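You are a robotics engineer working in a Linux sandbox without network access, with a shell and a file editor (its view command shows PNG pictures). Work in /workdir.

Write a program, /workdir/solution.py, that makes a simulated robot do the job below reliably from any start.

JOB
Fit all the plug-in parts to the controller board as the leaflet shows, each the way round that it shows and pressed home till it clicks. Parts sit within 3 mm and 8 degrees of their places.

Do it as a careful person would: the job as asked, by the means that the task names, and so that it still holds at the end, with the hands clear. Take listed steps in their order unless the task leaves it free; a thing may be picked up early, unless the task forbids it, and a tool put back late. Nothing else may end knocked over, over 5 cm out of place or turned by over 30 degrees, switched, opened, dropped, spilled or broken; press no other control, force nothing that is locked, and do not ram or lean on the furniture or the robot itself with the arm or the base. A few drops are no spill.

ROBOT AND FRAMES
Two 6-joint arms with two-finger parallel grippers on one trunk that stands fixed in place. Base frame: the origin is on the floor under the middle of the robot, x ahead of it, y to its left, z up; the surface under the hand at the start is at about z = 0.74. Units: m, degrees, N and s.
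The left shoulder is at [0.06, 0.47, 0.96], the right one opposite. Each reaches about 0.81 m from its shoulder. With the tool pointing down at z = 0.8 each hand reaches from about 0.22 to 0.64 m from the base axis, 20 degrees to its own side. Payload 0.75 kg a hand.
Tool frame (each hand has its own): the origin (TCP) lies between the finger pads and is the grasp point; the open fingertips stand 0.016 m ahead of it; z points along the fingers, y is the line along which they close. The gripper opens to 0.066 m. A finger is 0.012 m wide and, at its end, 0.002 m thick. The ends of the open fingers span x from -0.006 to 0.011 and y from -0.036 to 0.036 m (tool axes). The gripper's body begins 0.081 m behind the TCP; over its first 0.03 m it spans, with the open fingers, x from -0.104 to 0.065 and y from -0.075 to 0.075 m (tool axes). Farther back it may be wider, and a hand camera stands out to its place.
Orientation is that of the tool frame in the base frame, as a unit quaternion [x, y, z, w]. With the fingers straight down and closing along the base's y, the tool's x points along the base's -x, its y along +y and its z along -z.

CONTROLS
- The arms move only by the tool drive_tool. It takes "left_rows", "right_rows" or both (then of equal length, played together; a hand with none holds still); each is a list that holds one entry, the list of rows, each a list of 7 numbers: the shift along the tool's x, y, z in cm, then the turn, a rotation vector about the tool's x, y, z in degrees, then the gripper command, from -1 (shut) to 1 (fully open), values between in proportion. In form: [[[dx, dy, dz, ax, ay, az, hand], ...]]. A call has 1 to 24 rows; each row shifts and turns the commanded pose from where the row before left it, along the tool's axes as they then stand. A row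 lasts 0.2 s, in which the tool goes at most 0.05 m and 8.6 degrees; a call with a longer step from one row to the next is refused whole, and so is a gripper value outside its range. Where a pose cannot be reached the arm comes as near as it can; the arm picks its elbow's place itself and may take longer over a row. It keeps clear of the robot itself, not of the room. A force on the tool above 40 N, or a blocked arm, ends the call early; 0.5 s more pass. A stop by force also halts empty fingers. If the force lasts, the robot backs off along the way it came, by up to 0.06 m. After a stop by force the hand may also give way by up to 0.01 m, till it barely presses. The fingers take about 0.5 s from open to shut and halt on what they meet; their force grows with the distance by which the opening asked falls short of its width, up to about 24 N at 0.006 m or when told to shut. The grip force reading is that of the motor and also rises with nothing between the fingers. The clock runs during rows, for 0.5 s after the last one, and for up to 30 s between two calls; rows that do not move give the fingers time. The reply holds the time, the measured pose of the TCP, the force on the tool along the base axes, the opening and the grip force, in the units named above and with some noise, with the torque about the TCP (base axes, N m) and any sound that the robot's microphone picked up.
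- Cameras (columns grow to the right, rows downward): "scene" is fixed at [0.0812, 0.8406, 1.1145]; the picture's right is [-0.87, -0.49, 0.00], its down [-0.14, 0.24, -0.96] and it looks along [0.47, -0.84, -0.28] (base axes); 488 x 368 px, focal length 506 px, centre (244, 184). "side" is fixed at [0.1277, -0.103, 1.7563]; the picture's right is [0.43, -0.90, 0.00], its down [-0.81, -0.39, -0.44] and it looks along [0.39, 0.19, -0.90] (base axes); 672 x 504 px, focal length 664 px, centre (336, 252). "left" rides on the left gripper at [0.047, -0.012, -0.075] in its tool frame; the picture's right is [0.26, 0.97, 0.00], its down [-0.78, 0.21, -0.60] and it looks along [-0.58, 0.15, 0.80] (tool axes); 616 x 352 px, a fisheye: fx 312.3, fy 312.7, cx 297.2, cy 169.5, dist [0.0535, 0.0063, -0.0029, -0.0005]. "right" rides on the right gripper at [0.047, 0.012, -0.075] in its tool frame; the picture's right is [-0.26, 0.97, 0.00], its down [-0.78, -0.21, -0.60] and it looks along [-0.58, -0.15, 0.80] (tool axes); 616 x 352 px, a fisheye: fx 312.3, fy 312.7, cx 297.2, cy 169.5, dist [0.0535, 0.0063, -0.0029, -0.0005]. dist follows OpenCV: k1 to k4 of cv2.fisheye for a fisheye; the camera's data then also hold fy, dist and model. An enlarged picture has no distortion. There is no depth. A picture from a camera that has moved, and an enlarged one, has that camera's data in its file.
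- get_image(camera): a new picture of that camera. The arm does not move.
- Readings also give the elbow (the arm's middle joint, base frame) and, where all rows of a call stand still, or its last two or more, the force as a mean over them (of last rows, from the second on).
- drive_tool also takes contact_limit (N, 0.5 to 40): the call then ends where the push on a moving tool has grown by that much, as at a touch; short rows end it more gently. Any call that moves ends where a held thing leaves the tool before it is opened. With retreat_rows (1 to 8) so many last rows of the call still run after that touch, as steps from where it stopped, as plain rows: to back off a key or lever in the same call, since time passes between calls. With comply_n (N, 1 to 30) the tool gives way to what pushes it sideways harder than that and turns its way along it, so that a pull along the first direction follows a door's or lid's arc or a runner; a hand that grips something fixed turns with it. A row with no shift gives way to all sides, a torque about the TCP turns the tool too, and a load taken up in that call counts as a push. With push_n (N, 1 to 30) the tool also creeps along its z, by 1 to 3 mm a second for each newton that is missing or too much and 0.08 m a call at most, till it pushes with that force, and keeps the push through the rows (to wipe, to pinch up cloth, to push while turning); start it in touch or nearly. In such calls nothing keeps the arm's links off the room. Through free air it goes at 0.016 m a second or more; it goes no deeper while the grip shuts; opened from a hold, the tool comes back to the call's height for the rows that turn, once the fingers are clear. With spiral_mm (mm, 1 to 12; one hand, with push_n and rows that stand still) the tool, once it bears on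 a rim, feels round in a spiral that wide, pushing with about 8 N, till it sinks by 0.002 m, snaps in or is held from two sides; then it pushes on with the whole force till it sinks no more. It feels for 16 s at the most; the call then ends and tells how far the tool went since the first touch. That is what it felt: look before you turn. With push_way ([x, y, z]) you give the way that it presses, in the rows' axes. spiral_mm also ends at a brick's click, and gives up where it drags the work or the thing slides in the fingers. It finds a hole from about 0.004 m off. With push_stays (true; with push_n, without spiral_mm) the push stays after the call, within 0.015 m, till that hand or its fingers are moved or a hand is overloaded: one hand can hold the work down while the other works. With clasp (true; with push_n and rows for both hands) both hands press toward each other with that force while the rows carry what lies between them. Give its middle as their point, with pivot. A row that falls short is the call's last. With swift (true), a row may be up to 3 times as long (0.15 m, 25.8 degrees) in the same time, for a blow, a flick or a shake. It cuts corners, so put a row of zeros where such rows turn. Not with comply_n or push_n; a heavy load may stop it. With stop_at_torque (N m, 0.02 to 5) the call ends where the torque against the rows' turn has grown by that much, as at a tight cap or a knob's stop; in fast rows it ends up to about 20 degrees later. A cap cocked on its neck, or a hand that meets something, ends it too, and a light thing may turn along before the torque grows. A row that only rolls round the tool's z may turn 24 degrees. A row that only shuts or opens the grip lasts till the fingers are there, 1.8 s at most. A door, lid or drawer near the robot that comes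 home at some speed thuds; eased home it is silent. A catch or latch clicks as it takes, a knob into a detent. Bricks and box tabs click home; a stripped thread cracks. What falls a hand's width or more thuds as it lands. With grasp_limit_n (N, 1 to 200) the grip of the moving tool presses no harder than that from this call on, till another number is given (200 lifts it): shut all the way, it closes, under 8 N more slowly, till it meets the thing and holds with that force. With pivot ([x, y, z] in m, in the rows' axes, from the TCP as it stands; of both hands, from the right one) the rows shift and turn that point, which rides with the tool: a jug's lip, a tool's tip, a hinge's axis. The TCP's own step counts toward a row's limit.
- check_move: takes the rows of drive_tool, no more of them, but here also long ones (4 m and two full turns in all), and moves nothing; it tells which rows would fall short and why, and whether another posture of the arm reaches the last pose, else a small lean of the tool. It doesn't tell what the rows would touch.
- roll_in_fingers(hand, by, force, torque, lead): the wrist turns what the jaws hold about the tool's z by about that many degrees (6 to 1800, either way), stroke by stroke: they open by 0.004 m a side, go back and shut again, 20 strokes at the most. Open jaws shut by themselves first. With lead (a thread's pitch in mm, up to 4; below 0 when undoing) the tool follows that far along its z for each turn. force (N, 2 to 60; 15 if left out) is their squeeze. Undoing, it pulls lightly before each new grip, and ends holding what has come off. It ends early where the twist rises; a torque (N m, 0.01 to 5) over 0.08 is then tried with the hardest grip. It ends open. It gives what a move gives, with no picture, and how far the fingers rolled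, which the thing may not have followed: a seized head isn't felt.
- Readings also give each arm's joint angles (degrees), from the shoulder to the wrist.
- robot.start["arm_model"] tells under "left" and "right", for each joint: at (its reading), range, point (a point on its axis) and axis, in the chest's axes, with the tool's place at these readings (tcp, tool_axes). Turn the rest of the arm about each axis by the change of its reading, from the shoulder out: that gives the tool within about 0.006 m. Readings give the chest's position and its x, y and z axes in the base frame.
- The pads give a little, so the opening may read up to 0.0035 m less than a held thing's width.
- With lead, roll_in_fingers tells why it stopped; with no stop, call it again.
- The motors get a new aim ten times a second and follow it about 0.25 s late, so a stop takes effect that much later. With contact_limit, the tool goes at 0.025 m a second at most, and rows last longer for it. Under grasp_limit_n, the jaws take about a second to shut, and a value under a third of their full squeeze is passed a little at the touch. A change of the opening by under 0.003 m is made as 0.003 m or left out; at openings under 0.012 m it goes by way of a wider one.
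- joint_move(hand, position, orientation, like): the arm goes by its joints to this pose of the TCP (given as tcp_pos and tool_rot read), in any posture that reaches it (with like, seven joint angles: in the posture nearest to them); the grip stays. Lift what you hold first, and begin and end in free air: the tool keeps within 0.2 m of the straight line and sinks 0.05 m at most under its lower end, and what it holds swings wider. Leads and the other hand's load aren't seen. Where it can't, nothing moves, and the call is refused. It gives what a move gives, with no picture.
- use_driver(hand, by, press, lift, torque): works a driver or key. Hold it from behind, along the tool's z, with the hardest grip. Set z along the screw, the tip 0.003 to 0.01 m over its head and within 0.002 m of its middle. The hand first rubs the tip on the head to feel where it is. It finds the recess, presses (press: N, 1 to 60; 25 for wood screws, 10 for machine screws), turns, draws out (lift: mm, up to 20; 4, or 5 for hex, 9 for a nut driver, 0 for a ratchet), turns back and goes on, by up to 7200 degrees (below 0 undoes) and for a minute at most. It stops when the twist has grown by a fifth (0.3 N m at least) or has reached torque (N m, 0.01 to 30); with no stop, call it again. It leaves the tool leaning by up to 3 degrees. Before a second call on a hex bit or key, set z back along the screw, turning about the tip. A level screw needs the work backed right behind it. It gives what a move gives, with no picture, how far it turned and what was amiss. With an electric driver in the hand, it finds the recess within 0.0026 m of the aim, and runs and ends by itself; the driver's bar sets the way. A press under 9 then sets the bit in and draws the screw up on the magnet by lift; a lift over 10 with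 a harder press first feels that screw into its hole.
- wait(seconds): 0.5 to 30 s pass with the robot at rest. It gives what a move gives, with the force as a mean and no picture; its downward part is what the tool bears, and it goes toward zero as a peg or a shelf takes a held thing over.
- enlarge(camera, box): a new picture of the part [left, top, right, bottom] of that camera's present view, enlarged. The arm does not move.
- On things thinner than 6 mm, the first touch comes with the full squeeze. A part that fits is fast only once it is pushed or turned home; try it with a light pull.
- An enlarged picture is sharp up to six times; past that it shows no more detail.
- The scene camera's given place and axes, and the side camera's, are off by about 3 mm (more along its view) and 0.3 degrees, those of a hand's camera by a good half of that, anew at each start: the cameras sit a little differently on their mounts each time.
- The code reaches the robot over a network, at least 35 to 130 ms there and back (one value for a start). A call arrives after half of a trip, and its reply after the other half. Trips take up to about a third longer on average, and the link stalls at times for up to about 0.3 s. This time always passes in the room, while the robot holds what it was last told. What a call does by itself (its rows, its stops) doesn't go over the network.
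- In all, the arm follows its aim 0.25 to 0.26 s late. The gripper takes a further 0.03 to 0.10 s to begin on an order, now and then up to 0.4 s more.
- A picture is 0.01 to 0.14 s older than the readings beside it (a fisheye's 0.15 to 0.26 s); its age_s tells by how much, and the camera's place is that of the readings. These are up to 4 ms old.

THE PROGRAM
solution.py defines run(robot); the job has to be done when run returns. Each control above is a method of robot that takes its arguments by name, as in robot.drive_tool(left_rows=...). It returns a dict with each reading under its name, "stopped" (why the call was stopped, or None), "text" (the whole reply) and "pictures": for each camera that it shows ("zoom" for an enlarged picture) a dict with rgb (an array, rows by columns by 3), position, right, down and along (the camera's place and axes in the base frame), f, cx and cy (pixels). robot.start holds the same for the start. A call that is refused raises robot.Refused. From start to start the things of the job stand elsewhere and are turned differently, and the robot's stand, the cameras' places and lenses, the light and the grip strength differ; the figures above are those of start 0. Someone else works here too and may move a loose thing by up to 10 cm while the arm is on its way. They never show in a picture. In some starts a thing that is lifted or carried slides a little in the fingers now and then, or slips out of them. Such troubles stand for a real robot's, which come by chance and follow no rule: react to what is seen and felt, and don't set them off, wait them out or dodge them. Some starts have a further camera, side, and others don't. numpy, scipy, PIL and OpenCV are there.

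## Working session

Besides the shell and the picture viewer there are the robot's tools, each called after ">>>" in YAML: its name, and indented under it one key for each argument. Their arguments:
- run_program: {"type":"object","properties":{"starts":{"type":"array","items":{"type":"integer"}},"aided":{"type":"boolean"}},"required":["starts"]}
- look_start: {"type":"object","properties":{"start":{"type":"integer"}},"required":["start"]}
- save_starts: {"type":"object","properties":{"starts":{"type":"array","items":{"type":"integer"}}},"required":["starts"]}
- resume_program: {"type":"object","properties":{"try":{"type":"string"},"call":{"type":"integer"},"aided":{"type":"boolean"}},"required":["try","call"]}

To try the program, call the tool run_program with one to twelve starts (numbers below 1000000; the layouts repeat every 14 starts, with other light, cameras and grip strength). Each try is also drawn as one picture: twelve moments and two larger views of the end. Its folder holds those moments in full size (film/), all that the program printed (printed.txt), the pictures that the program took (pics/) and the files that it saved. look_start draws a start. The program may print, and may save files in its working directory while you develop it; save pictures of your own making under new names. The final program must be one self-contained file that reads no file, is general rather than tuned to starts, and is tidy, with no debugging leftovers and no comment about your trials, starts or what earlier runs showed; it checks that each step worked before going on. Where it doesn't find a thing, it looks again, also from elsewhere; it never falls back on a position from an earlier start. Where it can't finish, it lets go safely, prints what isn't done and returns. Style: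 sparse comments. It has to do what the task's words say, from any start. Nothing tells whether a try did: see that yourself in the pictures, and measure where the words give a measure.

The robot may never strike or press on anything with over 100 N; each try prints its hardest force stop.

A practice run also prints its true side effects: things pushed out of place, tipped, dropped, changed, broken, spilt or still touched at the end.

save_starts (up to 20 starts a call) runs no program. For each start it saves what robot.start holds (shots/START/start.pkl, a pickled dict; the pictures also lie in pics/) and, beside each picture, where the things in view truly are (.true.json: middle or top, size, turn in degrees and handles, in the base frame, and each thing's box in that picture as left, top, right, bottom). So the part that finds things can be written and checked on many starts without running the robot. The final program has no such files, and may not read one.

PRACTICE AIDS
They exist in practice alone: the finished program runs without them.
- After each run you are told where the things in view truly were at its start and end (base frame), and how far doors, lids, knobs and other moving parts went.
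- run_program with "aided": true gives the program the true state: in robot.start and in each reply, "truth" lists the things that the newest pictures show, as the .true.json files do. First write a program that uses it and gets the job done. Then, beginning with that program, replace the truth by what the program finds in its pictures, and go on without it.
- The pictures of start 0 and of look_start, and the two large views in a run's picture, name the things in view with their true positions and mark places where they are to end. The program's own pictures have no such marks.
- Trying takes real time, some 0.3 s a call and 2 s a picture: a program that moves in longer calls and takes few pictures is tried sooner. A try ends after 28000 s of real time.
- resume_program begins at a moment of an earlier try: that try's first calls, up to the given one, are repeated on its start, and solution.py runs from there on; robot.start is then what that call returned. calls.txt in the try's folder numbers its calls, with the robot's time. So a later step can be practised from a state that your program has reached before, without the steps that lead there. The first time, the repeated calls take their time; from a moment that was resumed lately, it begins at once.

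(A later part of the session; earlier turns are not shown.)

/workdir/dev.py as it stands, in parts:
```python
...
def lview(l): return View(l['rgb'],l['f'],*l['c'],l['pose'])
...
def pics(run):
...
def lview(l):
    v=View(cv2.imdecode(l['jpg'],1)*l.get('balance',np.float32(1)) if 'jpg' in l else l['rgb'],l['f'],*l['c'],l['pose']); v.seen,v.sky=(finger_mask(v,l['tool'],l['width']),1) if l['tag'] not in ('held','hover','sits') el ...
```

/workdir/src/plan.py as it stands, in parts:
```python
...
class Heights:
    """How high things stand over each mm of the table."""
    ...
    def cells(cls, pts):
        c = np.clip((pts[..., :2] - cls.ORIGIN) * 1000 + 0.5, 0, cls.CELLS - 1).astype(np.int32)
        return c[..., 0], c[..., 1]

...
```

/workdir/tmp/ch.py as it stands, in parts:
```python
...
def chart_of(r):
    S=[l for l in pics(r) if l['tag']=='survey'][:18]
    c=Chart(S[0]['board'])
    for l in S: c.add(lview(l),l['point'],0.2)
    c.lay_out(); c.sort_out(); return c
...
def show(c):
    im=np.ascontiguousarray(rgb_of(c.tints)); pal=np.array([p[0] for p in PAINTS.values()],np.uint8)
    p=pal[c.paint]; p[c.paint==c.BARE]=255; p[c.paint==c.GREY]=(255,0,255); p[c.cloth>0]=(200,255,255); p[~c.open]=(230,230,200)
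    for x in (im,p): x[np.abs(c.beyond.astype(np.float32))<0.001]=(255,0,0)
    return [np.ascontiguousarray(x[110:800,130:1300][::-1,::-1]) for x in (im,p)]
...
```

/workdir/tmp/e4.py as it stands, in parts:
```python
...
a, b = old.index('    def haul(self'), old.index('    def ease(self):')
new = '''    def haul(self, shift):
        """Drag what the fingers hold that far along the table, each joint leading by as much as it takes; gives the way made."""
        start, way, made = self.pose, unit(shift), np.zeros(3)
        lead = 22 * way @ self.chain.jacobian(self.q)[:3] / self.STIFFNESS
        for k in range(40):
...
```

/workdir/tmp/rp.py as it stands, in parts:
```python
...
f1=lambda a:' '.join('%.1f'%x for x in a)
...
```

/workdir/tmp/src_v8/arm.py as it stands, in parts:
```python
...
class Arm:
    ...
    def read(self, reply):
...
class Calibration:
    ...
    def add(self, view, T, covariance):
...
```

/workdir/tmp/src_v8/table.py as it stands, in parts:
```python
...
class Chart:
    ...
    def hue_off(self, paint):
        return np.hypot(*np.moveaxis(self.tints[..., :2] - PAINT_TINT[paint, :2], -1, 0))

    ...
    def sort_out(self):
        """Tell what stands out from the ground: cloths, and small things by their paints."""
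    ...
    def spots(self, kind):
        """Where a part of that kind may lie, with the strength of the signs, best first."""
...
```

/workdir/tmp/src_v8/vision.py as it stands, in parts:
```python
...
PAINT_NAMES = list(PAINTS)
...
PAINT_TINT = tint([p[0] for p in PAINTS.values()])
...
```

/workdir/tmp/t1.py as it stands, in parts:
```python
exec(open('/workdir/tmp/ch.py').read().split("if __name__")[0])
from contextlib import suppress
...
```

```bash
cd /workdir && cat src/table.py; sed -n '/^class Chain/,$p' src/base.py
```

```text
# ---------------------------------------------------------------- what lies on the table

def plan_view(view, middle, cells, pitch, z):
    """The picture as if seen from above: grid points, their colours and which of them are seen."""
    steps = np.arange(-cells, cells) * pitch
    pts = np.stack(np.meshgrid(middle[0] + steps, middle[1] + steps, [z], indexing='ij'), -1)[:, :, 0]
    uv = view.project(pts)
    level = int(np.clip(np.log2(view.f * pitch / np.linalg.norm(view.eye - middle)), 0, 3))
    return pts, view.sample(uv, level), view.inside(uv)


def board_guesses(view, middle):
    """Poses of the board whose colours, seen from above, match the picture best."""
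    pitch, weights = 0.003, np.array([1, 1, 0.2], np.float32)
    pts, rgb, seen = plan_view(view, middle, 120, pitch, MAT_TOP + PCB / 1000)
    mat = PAINT_TINT[PAINT_NAMES.index('mat')]
    picture = np.where(seen[..., None], tint(rgb), mat) * weights
    x, y = combinations(*[np.arange(-46, 47) * pitch] * 2)
    depth = BOARD.hits(100 * Z, np.stack([x, y, 0 * x - 100], 1))
    model = (np.where(np.isfinite(depth.min(1))[:, None], PAINT_TINT[BOARD.paint[depth.argmin(1)]], mat) * weights).reshape(93, 93, 3)
    found = []
    for yaw in range(0, 360, 4):
        turned = cv2.warpAffine(model, cv2.getRotationMatrix2D((46, 46), yaw, 1), (93, 93), borderMode=cv2.BORDER_REPLICATE)
        _, score, _, (j, i) = cv2.minMaxLoc(cv2.matchTemplate(picture, turned, cv2.TM_CCOEFF_NORMED))
        found.append((score, frame(rz(yaw * RAD), [*pts[i + 46, j + 46, :2], MAT_TOP])))
    best = max(found, key=lambda f: f[0])[1]
    return best, best @ frame(rz(np.pi))


def square(n):
    return np.ones((n, n), np.uint8)


def patches(mask):
    """The connected patches of a mask, as arrays of cells."""
    _, labels, stats, _ = cv2.connectedComponentsWithStats(mask.astype(np.uint8))
    return [np.argwhere(labels[i:i + h, j:j + w] == k) + [i, j] for k, (j, i, w, h, _) in enumerate(stats) if k]


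def peaks(signs, least):
    cells = np.argwhere((signs == cv2.dilate(signs, square(17))) & (signs > least))
    return cells[np.argsort(-signs[tuple(cells.T)])]


def strays(view, kind, things):
    """Points over the board, the first of the things, whose colour suits that kind of part better than what should be there."""
    board = things[0][1]
    pts, rgb, seen = plan_view(view, apply(board, BOARD.middle), 100, 0.0014, MAT_TOP + 0.03)
    depth, paint = np.full(seen.shape, np.inf), np.full(seen.shape, PAINT_NAMES.index('mat'))
    for shape, T in things:
        hits = np.array([shape.hits(apply(inv(T), view.eye), rays) for rays in (pts - view.eye) @ T[:3, :3]])
        paint, depth = np.where(hits.min(2) < depth, shape.paint[hits.argmin(2)], paint), np.minimum(hits.min(2), depth)
    tints = tint(rgb)
    known = np.max([cv2.dilate(np.uint8(paint == p), square(3)) * likeness(tints, p) for p in np.unique(paint)], 0)
    like = np.max([likeness(tints, p) for p in set(SHAPES[kind].paint[:None if kind in GREY_PARTS else 1])], 0)
    near = cv2.dilate(np.uint8(np.isfinite(depth)), square(31))
    signs = cv2.GaussianBlur(np.float32(near * seen * ramp(4 * (like - known))), (0, 0), 3)
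    return [(signs[i, j], pts[i, j]) for i, j in peaks(signs, 0.2)]


GREY_PARTS = {'heat sink': (1, -0.3), 'regulator': (0.8, 0.9), 'knob': (-0.1, 1)}


class Chart:
    """The table from above, mm by mm, put together from the hands' pictures."""
    HUES = np.array([PAINT_NAMES.index(p) for p in (*DRIVER_PAINTS, 'teal', 'orange', 'green', 'pink', 'metal', 'wood', 'mat')])
    BLACK, GREY, PINK, WOOD, MAT, BARE = (PAINT_NAMES.index(p) for p in ('black', 'metal', 'pink', 'wood', 'mat', 'table'))

    def __init__(self, board):
        self.board = board
        self.tints = np.zeros((*Heights.CELLS, 3), np.float16)
        self.rough, self.merit = np.zeros((*Heights.CELLS, 2), np.float16), np.zeros(Heights.CELLS, np.float16)

    @staticmethod
    def points(cells):
        return np.concatenate([cells / 1000 + Heights.ORIGIN, np.full((len(cells), 1), MAT_TOP)], 1)

    def add(self, view, point, reach, anew=False):
        """Chart a picture where it has the best view so far or, anew, wherever it has a fair one."""
        n = int(reach * 1000)
        i, j = np.clip(Heights.cells(point), n, Heights.CELLS - n)
        pts, rgb, seen = plan_view(view, self.points(np.array([[i, j]]))[0], n, 0.001, MAT_TOP)
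        way = view.eye - pts
        seen &= ~BOARD_ROOM.hides(apply(inv(self.board), view.eye), apply(inv(self.board), pts.reshape(-1, 3))).reshape(seen.shape)
        tints = tint(rgb)
        steep = np.minimum(np.abs(np.stack(np.gradient(tints[..., 2]), -1)), 0.2)
        rough = cv2.blur(steep * cv2.erode(seen.astype(np.uint8), square(5))[..., None], (5, 5))
        merit = seen * way[..., 2] ** 2 / dot(way, way) ** 1.25
        window = np.s_[i - n:i + n, j - n:j + n]
        use = seen & (units(way)[..., 2] > 0.55) if anew else merit > self.merit[window]
        for layer, values in ((self.tints, tints), (self.rough, rough), (self.merit, merit)):
            layer[window][use] = values[use]

    @staticmethod
    def shadow(seen):
        """The cells that a sighted part covers in its last picture."""
        hull, view = apply(seen.pose, SHAPES[seen.kind].hull), seen.views[-1]
        pts = view.ground(view.project(np.concatenate([hull + 0.004 * way for way in (X, Y, -X, -Y)])), MAT_TOP)
        return cv2.fillConvexPoly(np.zeros(Heights.CELLS, np.uint8), cv2.convexHull(np.stack(Heights.cells(pts)[::-1], 1)), 1) > 0

    def ground_at(self, point):
        return min(self.ground[Heights.cells(point)], MAT_TOP)

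    def hue_off(self, paint):
        return np.hypot(*np.moveaxis(self.tints[..., :2] - PAINT_TINT[paint, :2], -1, 0))

    def lay_out(self):
        """Find the mat, and the leaflet that leans behind it."""
        plain = cv2.morphologyEx(((self.hue_off(self.MAT) < 0.06) & (self.merit > 0)).astype(np.uint8), cv2.MORPH_OPEN, square(15))
        cells = [p for p in patches(plain) if len(p) > 8000]
        if not cells:
            raise Setback('the mat was not found')
        centre, size, angle = cv2.minAreaRect(np.concatenate(cells))
        quarter = round(angle / 90)
        self.mat = frame(rz((angle - 90 * quarter) * RAD), self.points(np.array([centre]))[0])
        self.half = np.roll(size, quarter) / 2000 + 0.004
        self.slab = Solid([box(0, 0, -12, *(self.half * 2000), -1, 'mat')])
        x, y = self.half[0] + np.arange(8, 100) / 1000, np.arange(-360, 360) / 1000
        strip = Heights.cells(apply(self.mat, np.stack(combinations(x, y, 0.0), 1)).reshape(len(x), -1, 3))
        light = np.float32(self.tints[strip][..., 2])
        row = np.median((light[4:] - light[:-4])[:, 210:-210], axis=1).argmax()
        printed = np.float32(self.rough[strip][row:row + 45].max(2) > 0.025).mean(0)
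        starts = y[:-429]
        start = starts[np.argmax(np.convolve(np.minimum(printed, 0.12), np.ones(430) / 430, 'valid') - 2 * (starts + 0.215) ** 2)]
        self.leaflet = x[row] + 0.006, min(start, -0.215) - 0.01, max(start, -0.215) + 0.44
        i, j = np.indices(Heights.CELLS, np.float32) / 1000
        x, y = (np.float32(k[0]) * i + np.float32(k[1]) * j + np.float32(k @ [*Heights.ORIGIN, 0, 1]) for k in inv(self.mat)[:2])
        self.beyond = np.maximum(np.abs(x) - self.half[0], np.abs(y) - self.half[1]).astype(np.float16)
        behind = x - self.leaflet[0]
        wide = np.maximum(self.leaflet[1] - y, y - self.leaflet[2])
        self.ground = np.where(self.beyond < 0, MAT_TOP, TABLE + np.clip(1.9 * behind, 0, 0.27) * (wide < 0)).astype(np.float32)
        self.open = ((behind < -0.009) | (wide > 0.2 * behind)) & (np.abs(x + 0.025) < 0.315) & (np.abs(y) < 0.53)
        self.ends = np.abs(y) - self.half[1] > np.abs(x) - self.half[0]
        self.label = (np.abs(x + self.half[0] - 0.016) < 0.014) & (np.abs(y) < 0.086)

    def sort_out(self):
        """Tell what stands out from the ground: cloths, and small things by their paints."""
        on_mat, rim = self.beyond < -0.007, np.abs(self.beyond - 0.001) < 0.008
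        light, tinted = self.tints[..., 2], self.hue_off(self.BARE)
        rough = np.where(rim, np.where(self.ends, self.rough[..., 0], self.rough[..., 1]) > 0.026,
                         np.hypot(self.rough[..., 0], self.rough[..., 1]) > 0.052)
        self.cloth = np.zeros(Heights.CELLS, np.uint8)
        for cells in patches(cv2.morphologyEx(np.uint8(self.open & (self.beyond > 0.004) & (tinted > 0.2)), cv2.MORPH_OPEN, square(5))):
            self.cloth[tuple(cells.T)] = len(cells) > 2200
        self.cloth = cv2.morphologyEx(self.cloth, cv2.MORPH_CLOSE, square(21))
        odd = np.where(on_mat, self.hue_off(self.MAT) > 0.1, tinted > 0.12) | rough | (light < 4.2)
        odd &= self.open & (self.merit > 0) & (cv2.dilate(self.cloth, square(9)) == 0)
        far = self.tints[odd][:, None, :2] - PAINT_TINT[self.HUES, :2]
        paint = self.HUES[dot(far, far).argmin(1)]
        dark = light[odd] < 4.45
        grey = np.isin(paint, (self.GREY, self.WOOD, self.MAT))
        paint[grey] = np.where(((rim > rough) | self.label)[odd] & ~dark, self.BARE, np.where(dark, self.BLACK, self.GREY))[grey]
        self.paint = np.full(Heights.CELLS, self.BARE, np.uint8)
        self.paint[odd] = paint
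        self.paint[cv2.morphologyEx(np.uint8(self.paint != self.BARE), cv2.MORPH_OPEN, square(3)) == 0] = self.BARE

    def spots(self, kind):
        """Where a part of that kind may lie, with the strength of the signs, best first."""
        weights = np.zeros(len(PAINTS), np.float32)
        if kind in GREY_PARTS:
            weights[self.HUES] = -1.2
            weights[[self.GREY, self.BLACK]] = GREY_PARTS[kind]
        else:
            far = PAINT_TINT[self.HUES[:7], :2] - PAINT_TINT[SHAPES[kind].paint[0], :2]
            weights[self.HUES[:7]] = np.exp(-dot(far, far) / 0.28 ** 2)
            weights[self.BLACK] = -0.5 if 'fuse' in kind else 0.2
        signs = cv2.GaussianBlur(weights[self.paint], (0, 0), 300 * min(SHAPES[kind].size.max(), 0.03))
        cells = peaks(signs, 0.04)
        points = self.points(cells)
        points[:, 2] = np.minimum(self.ground[tuple(cells.T)], MAT_TOP) + 0.007
        return list(zip(signs[tuple(cells.T)], points))

    def heights(self, daring=0, without=False):
        """Ground, cloths and loose things; these as big as they may be (0), as they likely are (1), or as they surely are (2)."""
        things = np.uint8((self.paint != self.BARE) > without) | (self.paint == self.PINK)
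        things = cv2.morphologyEx(cv2.morphologyEx(things, cv2.MORPH_CLOSE, square(3)), cv2.MORPH_OPEN, square(7))
        dome = np.minimum(0.0015 * cv2.distanceTransform(self.cloth, cv2.DIST_L2, 3), 0.08)
        return Heights(self.ground + dome + cv2.erode(things, square((3, 5, 9)[daring])) * np.float32((0.02, 0.0095, 0.005)[daring]))
class Chain:
    """Kinematics of one arm; q is waist, shoulder, elbow, forearm roll, wrist pitch, wrist roll."""
    USED = [0, 1, 3, 4, 5, 6]
    TOOL = ry(np.pi / 2)

    def __init__(self, model, chest):
        pts, axes = np.array(model['point']), np.array(model['axis'])
        mirror = np.sign(axes[0][2])
        self.signs = np.array([mirror, 1, 1, mirror, 1, mirror])
        self.limits = np.array(model['range'])[self.USED] * RAD
        self.shoulder = pts[1] + chest
        self.stand, self.offset, self.shunned = np.eye(4), np.zeros(6), []
        upper = pts[3] - pts[1]
        self.l1 = np.linalg.norm(upper)
        self.l2 = np.linalg.norm(pts[5] - pts[3])
        self.l3 = np.linalg.norm(np.array(model['tcp']) - pts[5])
        self.bend = np.arccos(upper[2] / self.l1) - model['at'][1] * RAD

    def links(self, q):
        a = np.moveaxis(q * self.signs, -1, 0)
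        R1 = rz(a[0])
        elbow = self.shoulder + self.l1 * (R1 @ ry(a[1] + self.bend))[..., 2]
        R3 = R1 @ ry(a[1] + a[2] - np.pi / 2)
        wrist = elbow + self.l2 * R3[..., 0]
        R = R3 @ rx(a[3]) @ ry(a[4]) @ rx(a[5]) @ self.TOOL
        return apply(self.stand, elbow), apply(self.stand, wrist), self.stand @ frame(R, wrist + self.l3 * R[..., 2])

    def fk(self, q):
        return self.links(q)[2]

    def solve(self, T):
        """Postures for one tool pose or a stack of them, and the strain of each (inf: out of reach)."""
        T = inv(self.stand) @ T
        w = T[..., :3, 3] - self.l3 * T[..., :3, 2] - self.shoulder
        span = np.linalg.norm(w, axis=-1)
        d = np.clip(span, 0.1, self.l1 + self.l2 - 1e-5)
        waist = np.arctan2(w[..., 1], w[..., 0])
        drop = np.arctan2(np.hypot(w[..., 0], w[..., 1]), w[..., 2])
        upper = drop - np.arccos((self.l1 ** 2 + d * d - self.l2 ** 2) / (2 * self.l1 * d))
        fore = drop + np.arccos((self.l2 ** 2 + d * d - self.l1 ** 2) / (2 * self.l2 * d))
        M = np.swapaxes(rz(waist) @ ry(fore - np.pi / 2), -1, -2) @ T[..., :3, :3] @ self.TOOL.T
        q = np.stack([waist, upper - self.bend, fore - upper + self.bend, np.arctan2(M[..., 1, 0], -M[..., 2, 0]),
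                      np.arccos(np.clip(M[..., 0, 0], -1, 1)), np.arctan2(M[..., 0, 1], M[..., 0, 2])], -1) * self.signs
        slack = np.minimum(q - self.offset - self.limits[:, 0], self.limits[:, 1] - q + self.offset) / RAD
        others = np.delete(slack, 1, -1).min(-1)
        stretch = 1 - (self.l1 + self.l2 - span) / 0.055
        strain = 2 * ramp(stretch) ** 3 + 3 * ramp(1 - slack[..., 1] / 9) ** 2 + 2 * ramp(1 - others / 20) ** 2 + \
            3 * ramp(1 - q[..., 4] / (32 * RAD)) ** 2 + sum(2 * ramp(1 - np.abs(q - bad).max(-1) / (25 * RAD)) for bad in self.shunned)
        ok = (stretch < 0.955) & (span > 0.2) & (others > 9) & (slack[..., 1] > 0) & (q[..., 4] > 9 * RAD)
        return q, np.where(ok, strain, np.inf)

    def ik(self, T):
        return self.solve(T)[0]

    def axes(self, q):
        """Each joint's axis, and a point on it."""
        a = q * self.signs
        elbow, wrist, T = self.links(q)
        R1 = rz(a[0])
        R4 = R1 @ ry(a[1] + a[2] - np.pi / 2) @ rx(a[3])
        axes = np.array([Z, R1[:, 1], R1[:, 1], R4[:, 0], R4[:, 1], T[:3, 2]]) * self.signs[:, None]
        return axes, np.array([self.shoulder, self.shoulder, elbow, wrist, wrist, wrist]), T

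    def jacobian(self, q):
        axes, points, T = self.axes(q)
        return np.vstack([cross(axes, T[:3, 3] - points).T, axes.T])

    def load(self, q):
        """Rough torque of the arm's own weight on each joint."""
        axes, p, T = self.axes(q)
        masses = ((0.8, 0.3 * p[1] + 0.7 * p[2], 2), (0.75, 0.45 * p[2] + 0.55 * p[3], 3), (0.95, apply(T, [-0.01, 0, -0.115]), 6))
        return sum(m * -9.81 * cross(axes, c - p)[:, 2] * (np.arange(6) < n) for m, c, n in masses)
```

```bash
cd /workdir && cat tmp/ms.py | head -40; python3 tmp/ms.py 4 0.5 040_start361:66,67,68,69 040_start362:21,22 040_start357:193,195
```

```text
exec(open('/workdir/dev.py').read())
import sys
# ms.py cols scale run:idx,idx run:idx ...
ims=[]
for a in sys.argv[3:]:
    r,I=a.split(':'); P=pics(r if '_' in r else '0*_start'+r) if '_' in r else pics(sorted(glob.glob('/workdir/runs/*_start'+r))[-1])
    for i in eval('np.r_['+I+']'):
        l=P[i]; v=lview(l); ims.append(label(draw(v,[(BOARD if k=='board' else SHAPES[k],T) for k,T in l['items'] if k]),'%s %d %s %s'%(r[-3:],i,l['tag'],' '.join('%.2f'%x if isinstance(x,float) else str(x) for x in l['notes'])[:36])))
sheet(ims,int(sys.argv[1]),'/workdir/tmp/a.png',float(sys.argv[2]))
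```

View /workdir/tmp/a.png

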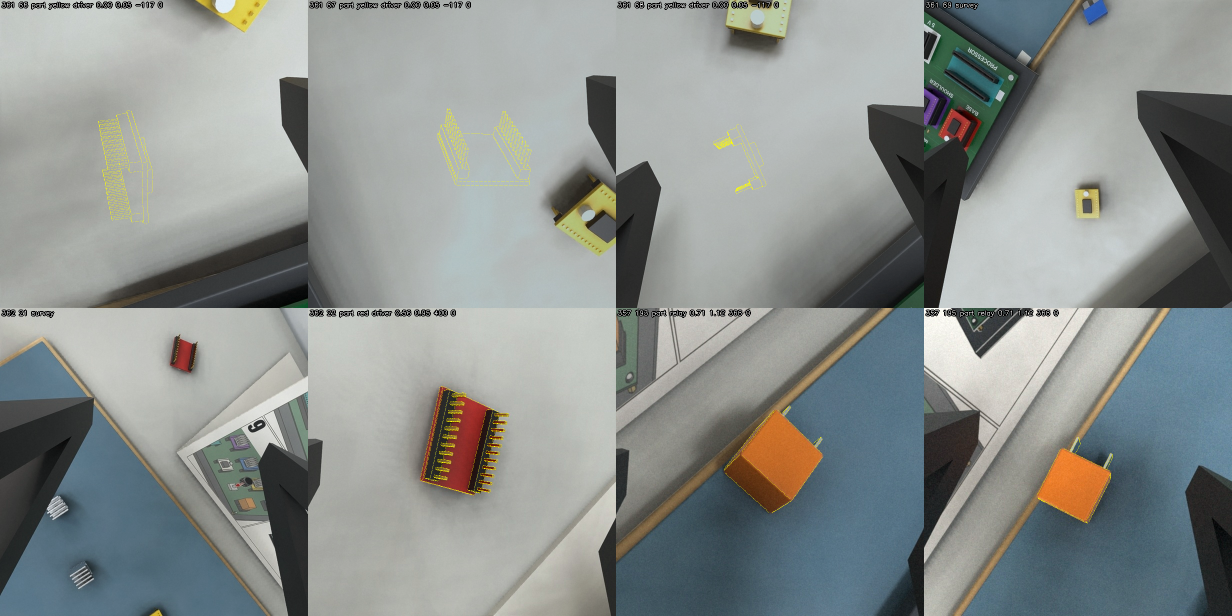

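```bash
cd /workdir && cat dev.py | head -60; cat tmp/ch.py; sed -n 1,200p src/search.py
```

```text
exec(open('/workdir/src/base.py').read())
import json, pickle, glob
from PIL import Image
np.set_printoptions(precision=4,suppress=True,linewidth=200)
def loadpic(f):
    p={k:(np.array(v) if isinstance(v,list) else v) for k,v in json.load(open(f[:-4]+'.json')).items()}
    p['rgb']=np.array(Image.open(f).convert('RGB')); return p
def camT(p):
    R=np.stack([p['right'],p['down'],p['along']],1); u,_,v=np.linalg.svd(R)
    return frame(u@v,p['position'])
def proj(p,pts,T=None):
    c=apply(inv(camT(p) if T is None else T),pts)
    return np.stack([p['cx']+p['f']*c[...,0]/c[...,2],p['cy']+p['f']*c[...,1]/c[...,2]],-1)
def back(p,uv,z,T=None):
    T=camT(p) if T is None else T; uv=np.array(uv,float)
    d=np.stack([(uv[...,0]-p['cx'])/p['f'],(uv[...,1]-p['cy'])/p['f'],np.ones(uv.shape[:-1])],-1)@T[:3,:3].T
    return T[:3,3]+d*((z-T[2,3])/d[...,2])[...,None]
def tri(obs):
    A=np.zeros((3,3));b=np.zeros(3)
    for p,uv in obs:
        T=camT(p); d=unit(T[:3,:3]@[(uv[0]-p['cx'])/p['f'],(uv[1]-p['cy'])/p['f'],1]); M=np.eye(3)-np.outer(d,d); A+=M;b+=M@T[:3,3]
    return np.linalg.solve(A,b)
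def lastrun(): return sorted(glob.glob('/workdir/runs/*'))[-1]
exec(open('/workdir/src/vision.py').read())
def mkview(p,gain=1): return View(p['rgb']*np.asarray(gain,np.float32),p['f'],p['cx']-.5,p['cy']-.5,camT(p))
def draw(view,items,up=1):
    im=np.clip(view.rgb,0,255).astype(np.uint8).copy()
    if up!=1: im=cv2.resize(im,None,fx=up,fy=up,interpolation=cv2.INTER_CUBIC)
    for sh,T,*c in items:
        o=sh.outline(apply(inv(T),view.pose[:3,3]),0.0004 if sh.size.max()<.1 else .0007)
        for u,v in (view.project(apply(T,o['pts']))+.5)*up:
            if 0<=u<im.shape[1] and 0<=v<im.shape[0]: im[int(v),int(u)]=c[0] if c else (255,255,0)
    return im
def sheet(ims,cols,out,scale=1):
    if scale!=1: ims=[cv2.resize(i,None,fx=scale,fy=scale,interpolation=cv2.INTER_AREA) for i in ims]
    h=max(i.shape[0] for i in ims);w=max(i.shape[1] for i in ims)
    W=np.zeros((h*((len(ims)+cols-1)//cols),w*cols,3),np.uint8)
    for k,i in enumerate(ims): W[k//cols*h:k//cols*h+i.shape[0],k%cols*w:k%cols*w+i.shape[1]]=i
    Image.fromarray(W).save(out)
def label(im,t): cv2.putText(im,t,(3,14),0,0.45,(0,0,0),3); cv2.putText(im,t,(3,14),0,0.45,(255,255,255),1); return im
for _f in ('models','search','hand','arm','plan'): exec(open('/workdir/src/%s.py'%_f).read())
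def lview(l): return View(l['rgb'],l['f'],*l['c'],l['pose'])
def loadlog(run=None): return pickle.load(open((run or lastrun())+'/log.pkl','rb'))
exec(open('/workdir/src/table.py').read())
def runs(n=None):
    R=sorted(glob.glob('/workdir/runs/*')); n=n or R[-1].split('/')[-1][:3]
    return [r for r in R if r.split('/')[-1].startswith(str(n).zfill(3))]
def rd(run):
    if not run.startswith('/'): run=glob.glob('/workdir/runs/'+run)[0]
    f=open(run+'/log.pk','rb'); L=[]
    try:
        while 1: L.append(pickle.load(f))
    except EOFError: return L
def pics(run):
    P=[l for l in rd(run) if l['kind']=='pic']
    if P and 'balanced' not in P[0]:
        for arm in ('left','right'):
            b=np.float32([.97,1,1.05])
            for l in [l for l in P if l['arm']==arm and l['tag']=='survey' and .4<l['point'][0]<.55][:3]*2:
                g=exposure(cv2.imdecode(l['jpg'],1)*b); b=b*(g/g[1])**.5
exec(open('/workdir/tmp/rp.py').read())
def chart_of(r):
    S=[l for l in pics(r) if l['tag']=='survey'][:18]
    c=Chart(S[0]['board'])
    for l in S: c.add(lview(l),l['point'],0.2)
    c.lay_out(); c.sort_out(); return c
def rgb_of(t):
    t=t.astype(np.float32); m=np.exp(t[...,2]); a=t[...,0]*m/0.707; b=t[...,1]*m/0.408; s=3*(m-22)
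    B=(s-b)/3; return np.clip(np.stack([(s-B+a)/2,(s-B-a)/2,B],-1),0,255).astype(np.uint8)
def show(c):
    im=np.ascontiguousarray(rgb_of(c.tints)); pal=np.array([p[0] for p in PAINTS.values()],np.uint8)
    p=pal[c.paint]; p[c.paint==c.BARE]=255; p[c.paint==c.GREY]=(255,0,255); p[c.cloth>0]=(200,255,255); p[~c.open]=(230,230,200)
    for x in (im,p): x[np.abs(c.beyond.astype(np.float32))<0.001]=(255,0,0)
    return [np.ascontiguousarray(x[110:800,130:1300][::-1,::-1]) for x in (im,p)]
if __name__=='__main__':
    ims=[]
    for r in [sorted(glob.glob('/workdir/runs/*_start'+a))[-1] for a in sys.argv[1:]]:
        c=chart_of(r); print(r[-3:],f1(c.mat[:3,3]*1e3),'%.1f'%(np.arctan2(c.mat[1,0],c.mat[0,0])/RAD),f1(c.half*1e3),f1(np.array(c.leaflet)*1e3)); ims+=show(c)[1:]; [print('   ',k,' '.join('%.2f(%d,%d)'%(g,*(p[:2]*1e3)) for g,p in c.spots(k)[:n])) for k,n in (('heat sink',9),('regulator',3),('knob',3),('yellow driver',2))]
    im=np.concatenate([np.concatenate(ims[k:k+2],1) for k in range(0,len(ims),2)],0)
    cv2.imwrite('/workdir/tmp/a.png',cv2.resize(im,None,fx=0.68,fy=0.68,interpolation=cv2.INTER_AREA)[...,::-1])


# ---------------------------------------------------------------- finding a part's pose from scratch

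def facing(d):
    """Camera axes that look along d."""
    right = unit(np.cross(d, Z if abs(d[2]) < 0.9 else X))
    return np.stack([right, np.cross(d, right), d], 1)


def paint_odds(tints, paint):
    ground = np.max([likeness(tints, PAINT_NAMES.index(n)) for n in ('mat', 'table', 'wood')], 0)
    like = likeness(tints, paint)
    return like / (like + 0.7 * ground + 0.1)


def body_points(shape, eye, pitch):
    """Seen surface points with their paints, and points of a ring around the silhouette."""
    R = facing(unit(shape.middle - eye))
    n = int((np.linalg.norm(shape.size) * 0.55 + 0.003) / pitch)
    grid = np.stack(np.meshgrid(np.arange(-n, n + 1), np.arange(-n, n + 1)), -1) * pitch
    pts = (shape.middle + grid @ R[:, :2].T).reshape(-1, 3)
    depth = shape.hits(eye, pts - eye)
    first, hit = depth.argmin(1), np.isfinite(depth.min(1))
    mask = hit.reshape(grid.shape[:2]).astype(np.uint8)
    away = cv2.distanceTransform(1 - mask, cv2.DIST_L2, 3).ravel() * pitch
    ring = (away > 0.0013) & (away < 0.0013 + 1.3 * pitch)
    return eye + (pts[hit] - eye) * depth.min(1)[hit, None], shape.paint[first[hit]], pts[ring]


class Finder:
    """Outlines of a shape from all sides, to be tried against a picture."""
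    SIDES, TURNS, SCALE, SIZE, RANGE = 260, 30, 1500, 144, 0.13

    def __init__(self, shape):
        self.shape = shape
        self.paints = sorted(set(shape.paint))
        self.main = shape.paint[0]
        rng = np.random.default_rng(0)
        index, axes = [], []
        for i in range(self.SIDES):
            h = 1 - (2 * i + 1) / self.SIDES
            R = facing(np.array([np.sqrt(1 - h * h) * np.cos(i * 2.39996), np.sqrt(1 - h * h) * np.sin(i * 2.39996), h]))
            eye = shape.middle - self.RANGE * R[:, 2]

            def flat(p):
                c = (p - eye) @ R
                return (c[:, 0] + 1j * c[:, 1]) / c[:, 2] * self.RANGE * self.SCALE

            o = shape.outline(eye, 0.0012)
            pick = self.choose(o['weight'], 72)
            edge = flat(o['pts'][pick])
            run = flat(o['pts'][pick] + 1e-4 * units(shape.e1 - shape.e0)[o['e'][pick]]) - edge
            body, paint, ring = body_points(shape, eye, 0.0013)
            pick = rng.permutation(len(body))[np.arange(44) % len(body)]
            ring = ring[self.choose(np.ones(len(ring)), 24)]
            spots = np.concatenate([edge, flat(body[pick]), flat(ring)])
            for k in range(self.TURNS):
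                a = 2 * np.pi * k / self.TURNS
                layer = np.concatenate([np.round((np.angle(run) + a + np.pi / 2) / np.pi * 8) % 8,
                                        8 + np.searchsorted(self.paints, paint[pick]), np.full(24, 8 + len(self.paints))])
                z = spots * np.exp(1j * a) + (1 + 1j) * self.SIZE / 2
                index.append(((layer * self.SIZE + np.round(z.imag)) * self.SIZE + np.round(z.real)).astype(np.int32))
                axes.append(rz(a) @ R.T)
        self.index, self.axes = np.array(index), np.array(axes, np.float32)
        self.nearest = KDTree(self.axes.reshape(-1, 9))

    @staticmethod
    def choose(weights, n):
        total = np.cumsum(weights)
        return np.searchsorted(total, (np.arange(n) + 0.5) / n * total[-1])

    def guesses(self, view, point, axes):
        """The score and the middle of a part near the point, for each of these orientations."""
        eye = view.eye
        R = facing(unit(point - eye))
        grid = (np.stack(np.meshgrid(np.arange(self.SIZE), np.arange(self.SIZE)), -1) - self.SIZE / 2) / self.SCALE
        uv = view.project(point + grid @ R[:, :2].T)
        level = int(np.clip(np.log2(view.f / np.linalg.norm(point - eye) / self.SCALE), 0, 3))
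        rgb = view.sample(uv, level)
        seen = view.inside(uv)
        gx, gy = cv2.Sobel(rgb, -1, 1, 0) / 4, cv2.Sobel(rgb, -1, 0, 1) / 4
        xx, xy, yy = dot(gx, gx), dot(gx, gy), dot(gy, gy)
        jump = (xx + yy) / (rgb.mean(2) + 50) ** 2
        jump, angle = seen * jump / (jump + 0.15 ** 2), 0.5 * np.arctan2(2 * xy, xx - yy)
        layers = [cv2.GaussianBlur(cv2.dilate((jump * np.cos(angle - k * np.pi / 8) ** 8).astype(np.float32),
                                              np.ones((3, 3))), (0, 0), 0.8) for k in range(8)]
        tints = tint(rgb)
        layers += [np.where(seen, paint_odds(tints, p), 0.4) for p in self.paints]
        layers.append(1 - layers[8 + self.paints.index(self.main)])
        flat = (np.clip(layers, 0, 1) * 255).astype(np.uint8).ravel()
        moves = np.array([(x, y) for x in range(-12, 13, 2) for y in range(-12, 13, 2) if x * x + y * y <= 150])
        table = np.stack([np.roll(flat, -(y * self.SIZE + x)) for x, y in moves], 1)
        score = np.concatenate([table[self.index[k:k + 500]].sum(1, dtype=np.uint16) for k in range(0, len(self.index), 500)])
        score = score[self.nearest.query((R.T @ axes).reshape(-1, 9))[1]]
        return score.max(1) / 255 / self.index.shape[1], point + moves[score.argmax(1)] / self.SCALE @ R[:, :2].T


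finder_of = lru_cache(2)(lambda kind: Finder(SHAPES[kind]))


def colour_match(view, shape, T, others):
    """How well the paints of the shape at T agree with the picture, inside and around it, and over what area (mm2)."""
    body, paint, ring = body_points(shape, apply(inv(T), view.eye), 0.001)
    body, ring = apply(T, body), apply(T, ring)
    uv, around = view.project(body), view.project(ring)
    ok, free = view.inside(uv) & in_sight(view.eye, body, others), view.inside(around) & in_sight(view.eye, ring, others)
    if ok.sum() < 10 or free.sum() < 5:
        return 0.0, 1
    inner = np.maximum(paint_odds(tint(view.sample(uv[ok][None], 1)[0]), paint[ok]), 0.45 * (paint[ok] == METAL)).mean()
    leak = paint_odds(tint(view.sample(around[free][None], 1)[0]), shape.paint[0]).mean()
    return inner - 0.6 * leak, ok.sum()


LEVEL = np.diag([.004, .004, .0005, .3 * RAD, .3 * RAD, 12 * RAD])


def across(ray, shift, turn):
    """A spread for one picture, which tells little about depth."""
    spread = loose(shift, turn)
    spread[:3, :3] = facing(unit(ray)) * [shift, shift, 1e-4]
    return spread


class Sighting:
    """A part's pose as some pictures show it; score tells how well it fits, evidence how much of them it explains."""

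    def __init__(self, views, kind, T, spread, others=(), levels=(3, 2, 2, 1, 1), count=160):
        self.views, self.kind, self.others, self.spread = views, kind, others, spread
        self.pose, self.edges, length, _ = fit_pose(views, SHAPES[kind], T, spread, levels, others, count)
        colours, areas = np.transpose([colour_match(view, SHAPES[kind], self.pose, others) for view in views])
        self.score = self.edges + 0.5 * np.average(colours, weights=areas)
        self.evidence = (self.edges - 0.2) * length + 0.15 * (colours - 0.35) @ areas
        self.evidence += 0.12 * abs(self.evidence) * (spread is LEVEL)

    @property
    def middle(self):
        return apply(self.pose, SHAPES[self.kind].middle)

    def refined(self):
        return Sighting(self.views, self.kind, self.pose, self.spread, self.others, (1, 1, 0), 400)

    def unless(self, rival, margin):
        return rival if rival.evidence > self.evidence + margin else self

    def or_turned(self, margin=0.0):
        """This sighting, or the part another way round if that explains more."""
        shape = SHAPES[self.kind]
        turns = [R for R in Rotation.create_group('O').as_matrix() if np.abs(np.log(np.abs(R) @ shape.bulk / shape.bulk)).max() < 0.29]
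        tried = [Sighting(self.views, self.kind, self.pose @ frame(R, shape.centre - R @ shape.centre), self.spread, self.others, (2, 2, 1))
                 for R in turns if np.trace(R) < 2.9]
        return self.unless(best_of(tried, 2), margin)


def best_of(sightings, n):
    return max((s.refined() for s in sorted(sightings, key=lambda s: -s.evidence)[:n]), key=lambda s: s.evidence)


def unlike(axes, ranking, n):
    """The n best orientations that differ clearly from each other, a half turn aside."""
    used = []
    while len(used) < n:
        used.append(ranking.argmax())
        alike = (axes * axes[used[-1]]).sum(1)
        ranking = np.where(np.abs(alike[:, 0] + alike[:, 1]) + alike[:, 2] > 1 + 2 * np.cos(22 * RAD), -1, ranking)
    return used


def locate(views, kind, point, floor, others=()):
    """The best pose of any for a part that lies near the point, level on a floor of that height or any other way."""
    shape, finder = SHAPES[kind], finder_of(kind)
    eyes = np.array([view.eye for view in views])
    axes = facing(unit(point - eyes[0])) @ finder.axes
    scores, middles = map(np.array, zip(*(finder.guesses(view, point, axes) for view in views)))
    rays, tried = units(middles - eyes[:, None]), []

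    def attempt(R, middle, spread):
        tried.append(Sighting(views, kind, frame(R, middle - R @ shape.middle), spread, others, (2, 2, 1, 1)))

    level, upright = np.abs(axes[:, 2]).max(1) > np.cos(11 * RAD), axes[:, 2, 2] > 0.5
    for i in unlike(axes, scores.sum(0) * (level & upright), 2) + unlike(axes, scores.sum(0) * (level & ~upright), 4):
        k = np.abs(axes[i, 2]).argmax()
        R = rot(rotvec(axes[i]))
        R = rot(cross(R[:, k] * np.sign(R[2, k]), Z)) @ R
        spots = eyes + rays[:, i] * ((floor + ((shape.middle - shape.hull) @ R[2]).max() - eyes[:, 2]) / rays[:, i, 2])[:, None]
        for spot in spots if np.ptp(spots, axis=0).max() > 0.003 else [spots.mean(0)]:
            attempt(R, spot, LEVEL)
    for i in unlike(axes, scores.sum(0), 4):
        across = np.eye(3) - rays[:, i, :, None] * rays[:, i, None]
        attempt(rot(rotvec(axes[i])), np.linalg.solve(across.sum(0) + 1e-3 * np.eye(3), dot(across, eyes[:, None]).sum(0) + 1e-3 * point),
                loose(0.004, 12))
    return best_of(tried, 4).or_turned()
```

```bash
cd /workdir && cat tmp/rp.py; sed -n '/^PAINTS/,/^def likeness/p' src/vision.py | head -60; cat > tmp/t5.py <<'E'
import sys; sys.argv=['x']
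__name__='m'
exec(open('/workdir/tmp/ch.py').read())
r='040_start361'
P=pics(r); c=chart_of(r)
l=P[69]; c.add(lview(l),l['point'],0.2,True); c.sort_out()
print([(round(float(g),2),f1(p*1e3)) for g,p in c.spots('yellow driver')])
i,j=Heights.cells(np.array([0.277,0.022,0]))
print(np.unique(c.paint[i-25:i+25,j-25:j+25],return_counts=True),PAINT_NAMES)
print(c.tints[i-20:i+20:5,j-20:j+20:5,:2].reshape(-1,2)[c.hue_off(c.BARE)[i-20:i+20:5,j-20:j+20:5].ravel()>.15], PAINT_TINT[[PAINT_NAMES.index(k) for k in ('yellow','wood','orange','green')]])
im=np.concatenate(show(c),0); cv2.imwrite('/workdir/tmp/a.png',cv2.resize(im,None,fx=0.7,fy=0.7,interpolation=cv2.INTER_AREA)[...,::-1])
E
python3 tmp/t5.py
```

```text
exec(open('/workdir/dev.py').read())
import sys,time
f1=lambda a:' '.join('%.1f'%x for x in a)
def rel(S,T): D=inv(S)@T; return f1(np.concatenate([D[:3,3]*1e3,rotvec(D)/RAD]))
def groups(run,tag):
    G=[]
    for i,l in enumerate(pics(run)):
        l['i']=i; l['run']=run.split('/')[-1]
        if l['tag']!=tag: continue
        if G and G[-1][-1]['i']==i-1 and G[-1][-1]['t']==l['t']: G[-1].append(l)
        else: G.append([l])
    return G
def every(tag,*ns): return [g for n in ns for r in runs(n) for g in groups(r,tag)]
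def crop(v,items,c,r=90,up=3):
    u,w=v.project(c).astype(int); im=draw(v,items,up); im=np.pad(im,((r*up,)*2,(r*up,)*2,(0,0)))
    return im[w*up:(w+2*r)*up,u*up:(u+2*r)*up]
PAINTS = {
    'black': ((46, 47, 48), 0.14, 0.45), 'white': ((195, 196, 192), 0.10, 0.45), 'grey': ((120, 120, 125), 0.12, 0.5),
    'metal': ((150, 153, 156), 0.17, 1.0), 'gold': ((115, 97, 48), 0.33, 0.8), 'red': ((165, 48, 45), 0.28, 0.55),
    'purple': ((97, 61, 139), 0.19, 0.6), 'blue': ((49, 94, 180), 0.2, 0.6), 'yellow': ((197, 168, 49), 0.2, 0.6),
    'teal': ((46, 124, 127), 0.17, 0.55), 'orange': ((200, 114, 49), 0.22, 0.55), 'green': ((63, 142, 85), 0.17, 0.55),
    'pcb': ((48, 90, 60), 0.20, 0.5), 'pink': ((172, 142, 152), 0.10, 0.5), 'slate': ((62, 62, 66), 0.14, 0.5),
    'hole': ((14, 14, 15), 0.2, 0.4), 'mat': ((85, 111, 127), 0.07, 0.42), 'table': ((180, 181, 180), 0.06, 0.38),
    'wood': ((165, 135, 92), 0.10, 0.45),
}
PAINT_NAMES = list(PAINTS)
METAL = PAINT_NAMES.index('metal')


def tint(rgb):
    """Two hue values and a log brightness for each colour."""
    rgb = np.asarray(rgb, np.float32)
    r, g, b = rgb[..., 0], rgb[..., 1], rgb[..., 2]
    m = (r + g + b) / 3 + 22
    return np.stack([(r - g) * 0.707 / m, (r + g - 2 * b) * 0.408 / m, np.log(m)], -1)


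PAINT_TINT = tint([p[0] for p in PAINTS.values()])
PAINT_SPREAD = np.array([(p[1], p[1], p[2]) for p in PAINTS.values()], np.float32)


def likeness(tints, paint):
[(0.48, '608.0 170.0 759.0'), (0.2, '615.0 -77.0 759.0'), (0.12, '437.0 -19.0 759.0'), (0.11, '512.0 -304.0 759.0'), (0.06, '442.0 23.0 759.0'), (0.06, '444.0 69.0 759.0'), (0.04, '420.0 56.0 759.0'), (0.04, '581.0 399.0 759.0'), (0.04, '674.0 -161.0 759.0')]
(array([ 3, 13, 17], dtype=uint8), array([ 887,   63, 1550])) ['black', 'white', 'grey', 'metal', 'gold', 'red', 'purple', 'blue', 'yellow', 'teal', 'orange', 'green', 'pcb', 'pink', 'slate', 'hole', 'mat', 'table', 'wood']
[[0.0308 0.2206]
 [0.0205 0.2783]
 [0.0534 0.3179]
 [0.0436 0.3174]
 [0.0588 0.2512]
 [0.0498 0.325 ]
 [0.0563 0.3733]
 [0.0617 0.2883]
 [0.0714 0.251 ]
 [0.0527 0.397 ]
 [0.0649 0.4229]
 [0.06   0.22  ]
 [0.0629 0.4224]
 [0.0236 0.224 ]
 [0.0279 0.3552]
 [0.0658 0.3572]
 [0.0358 0.409 ]
 [0.03   0.3801]
 [0.0221 0.267 ]] [[ 0.1281  0.6808  5.0752]
 [ 0.1389  0.31    5.0283]
 [ 0.4252  0.6163  4.9628]
 [-0.4707  0.1203  4.7763]]
```

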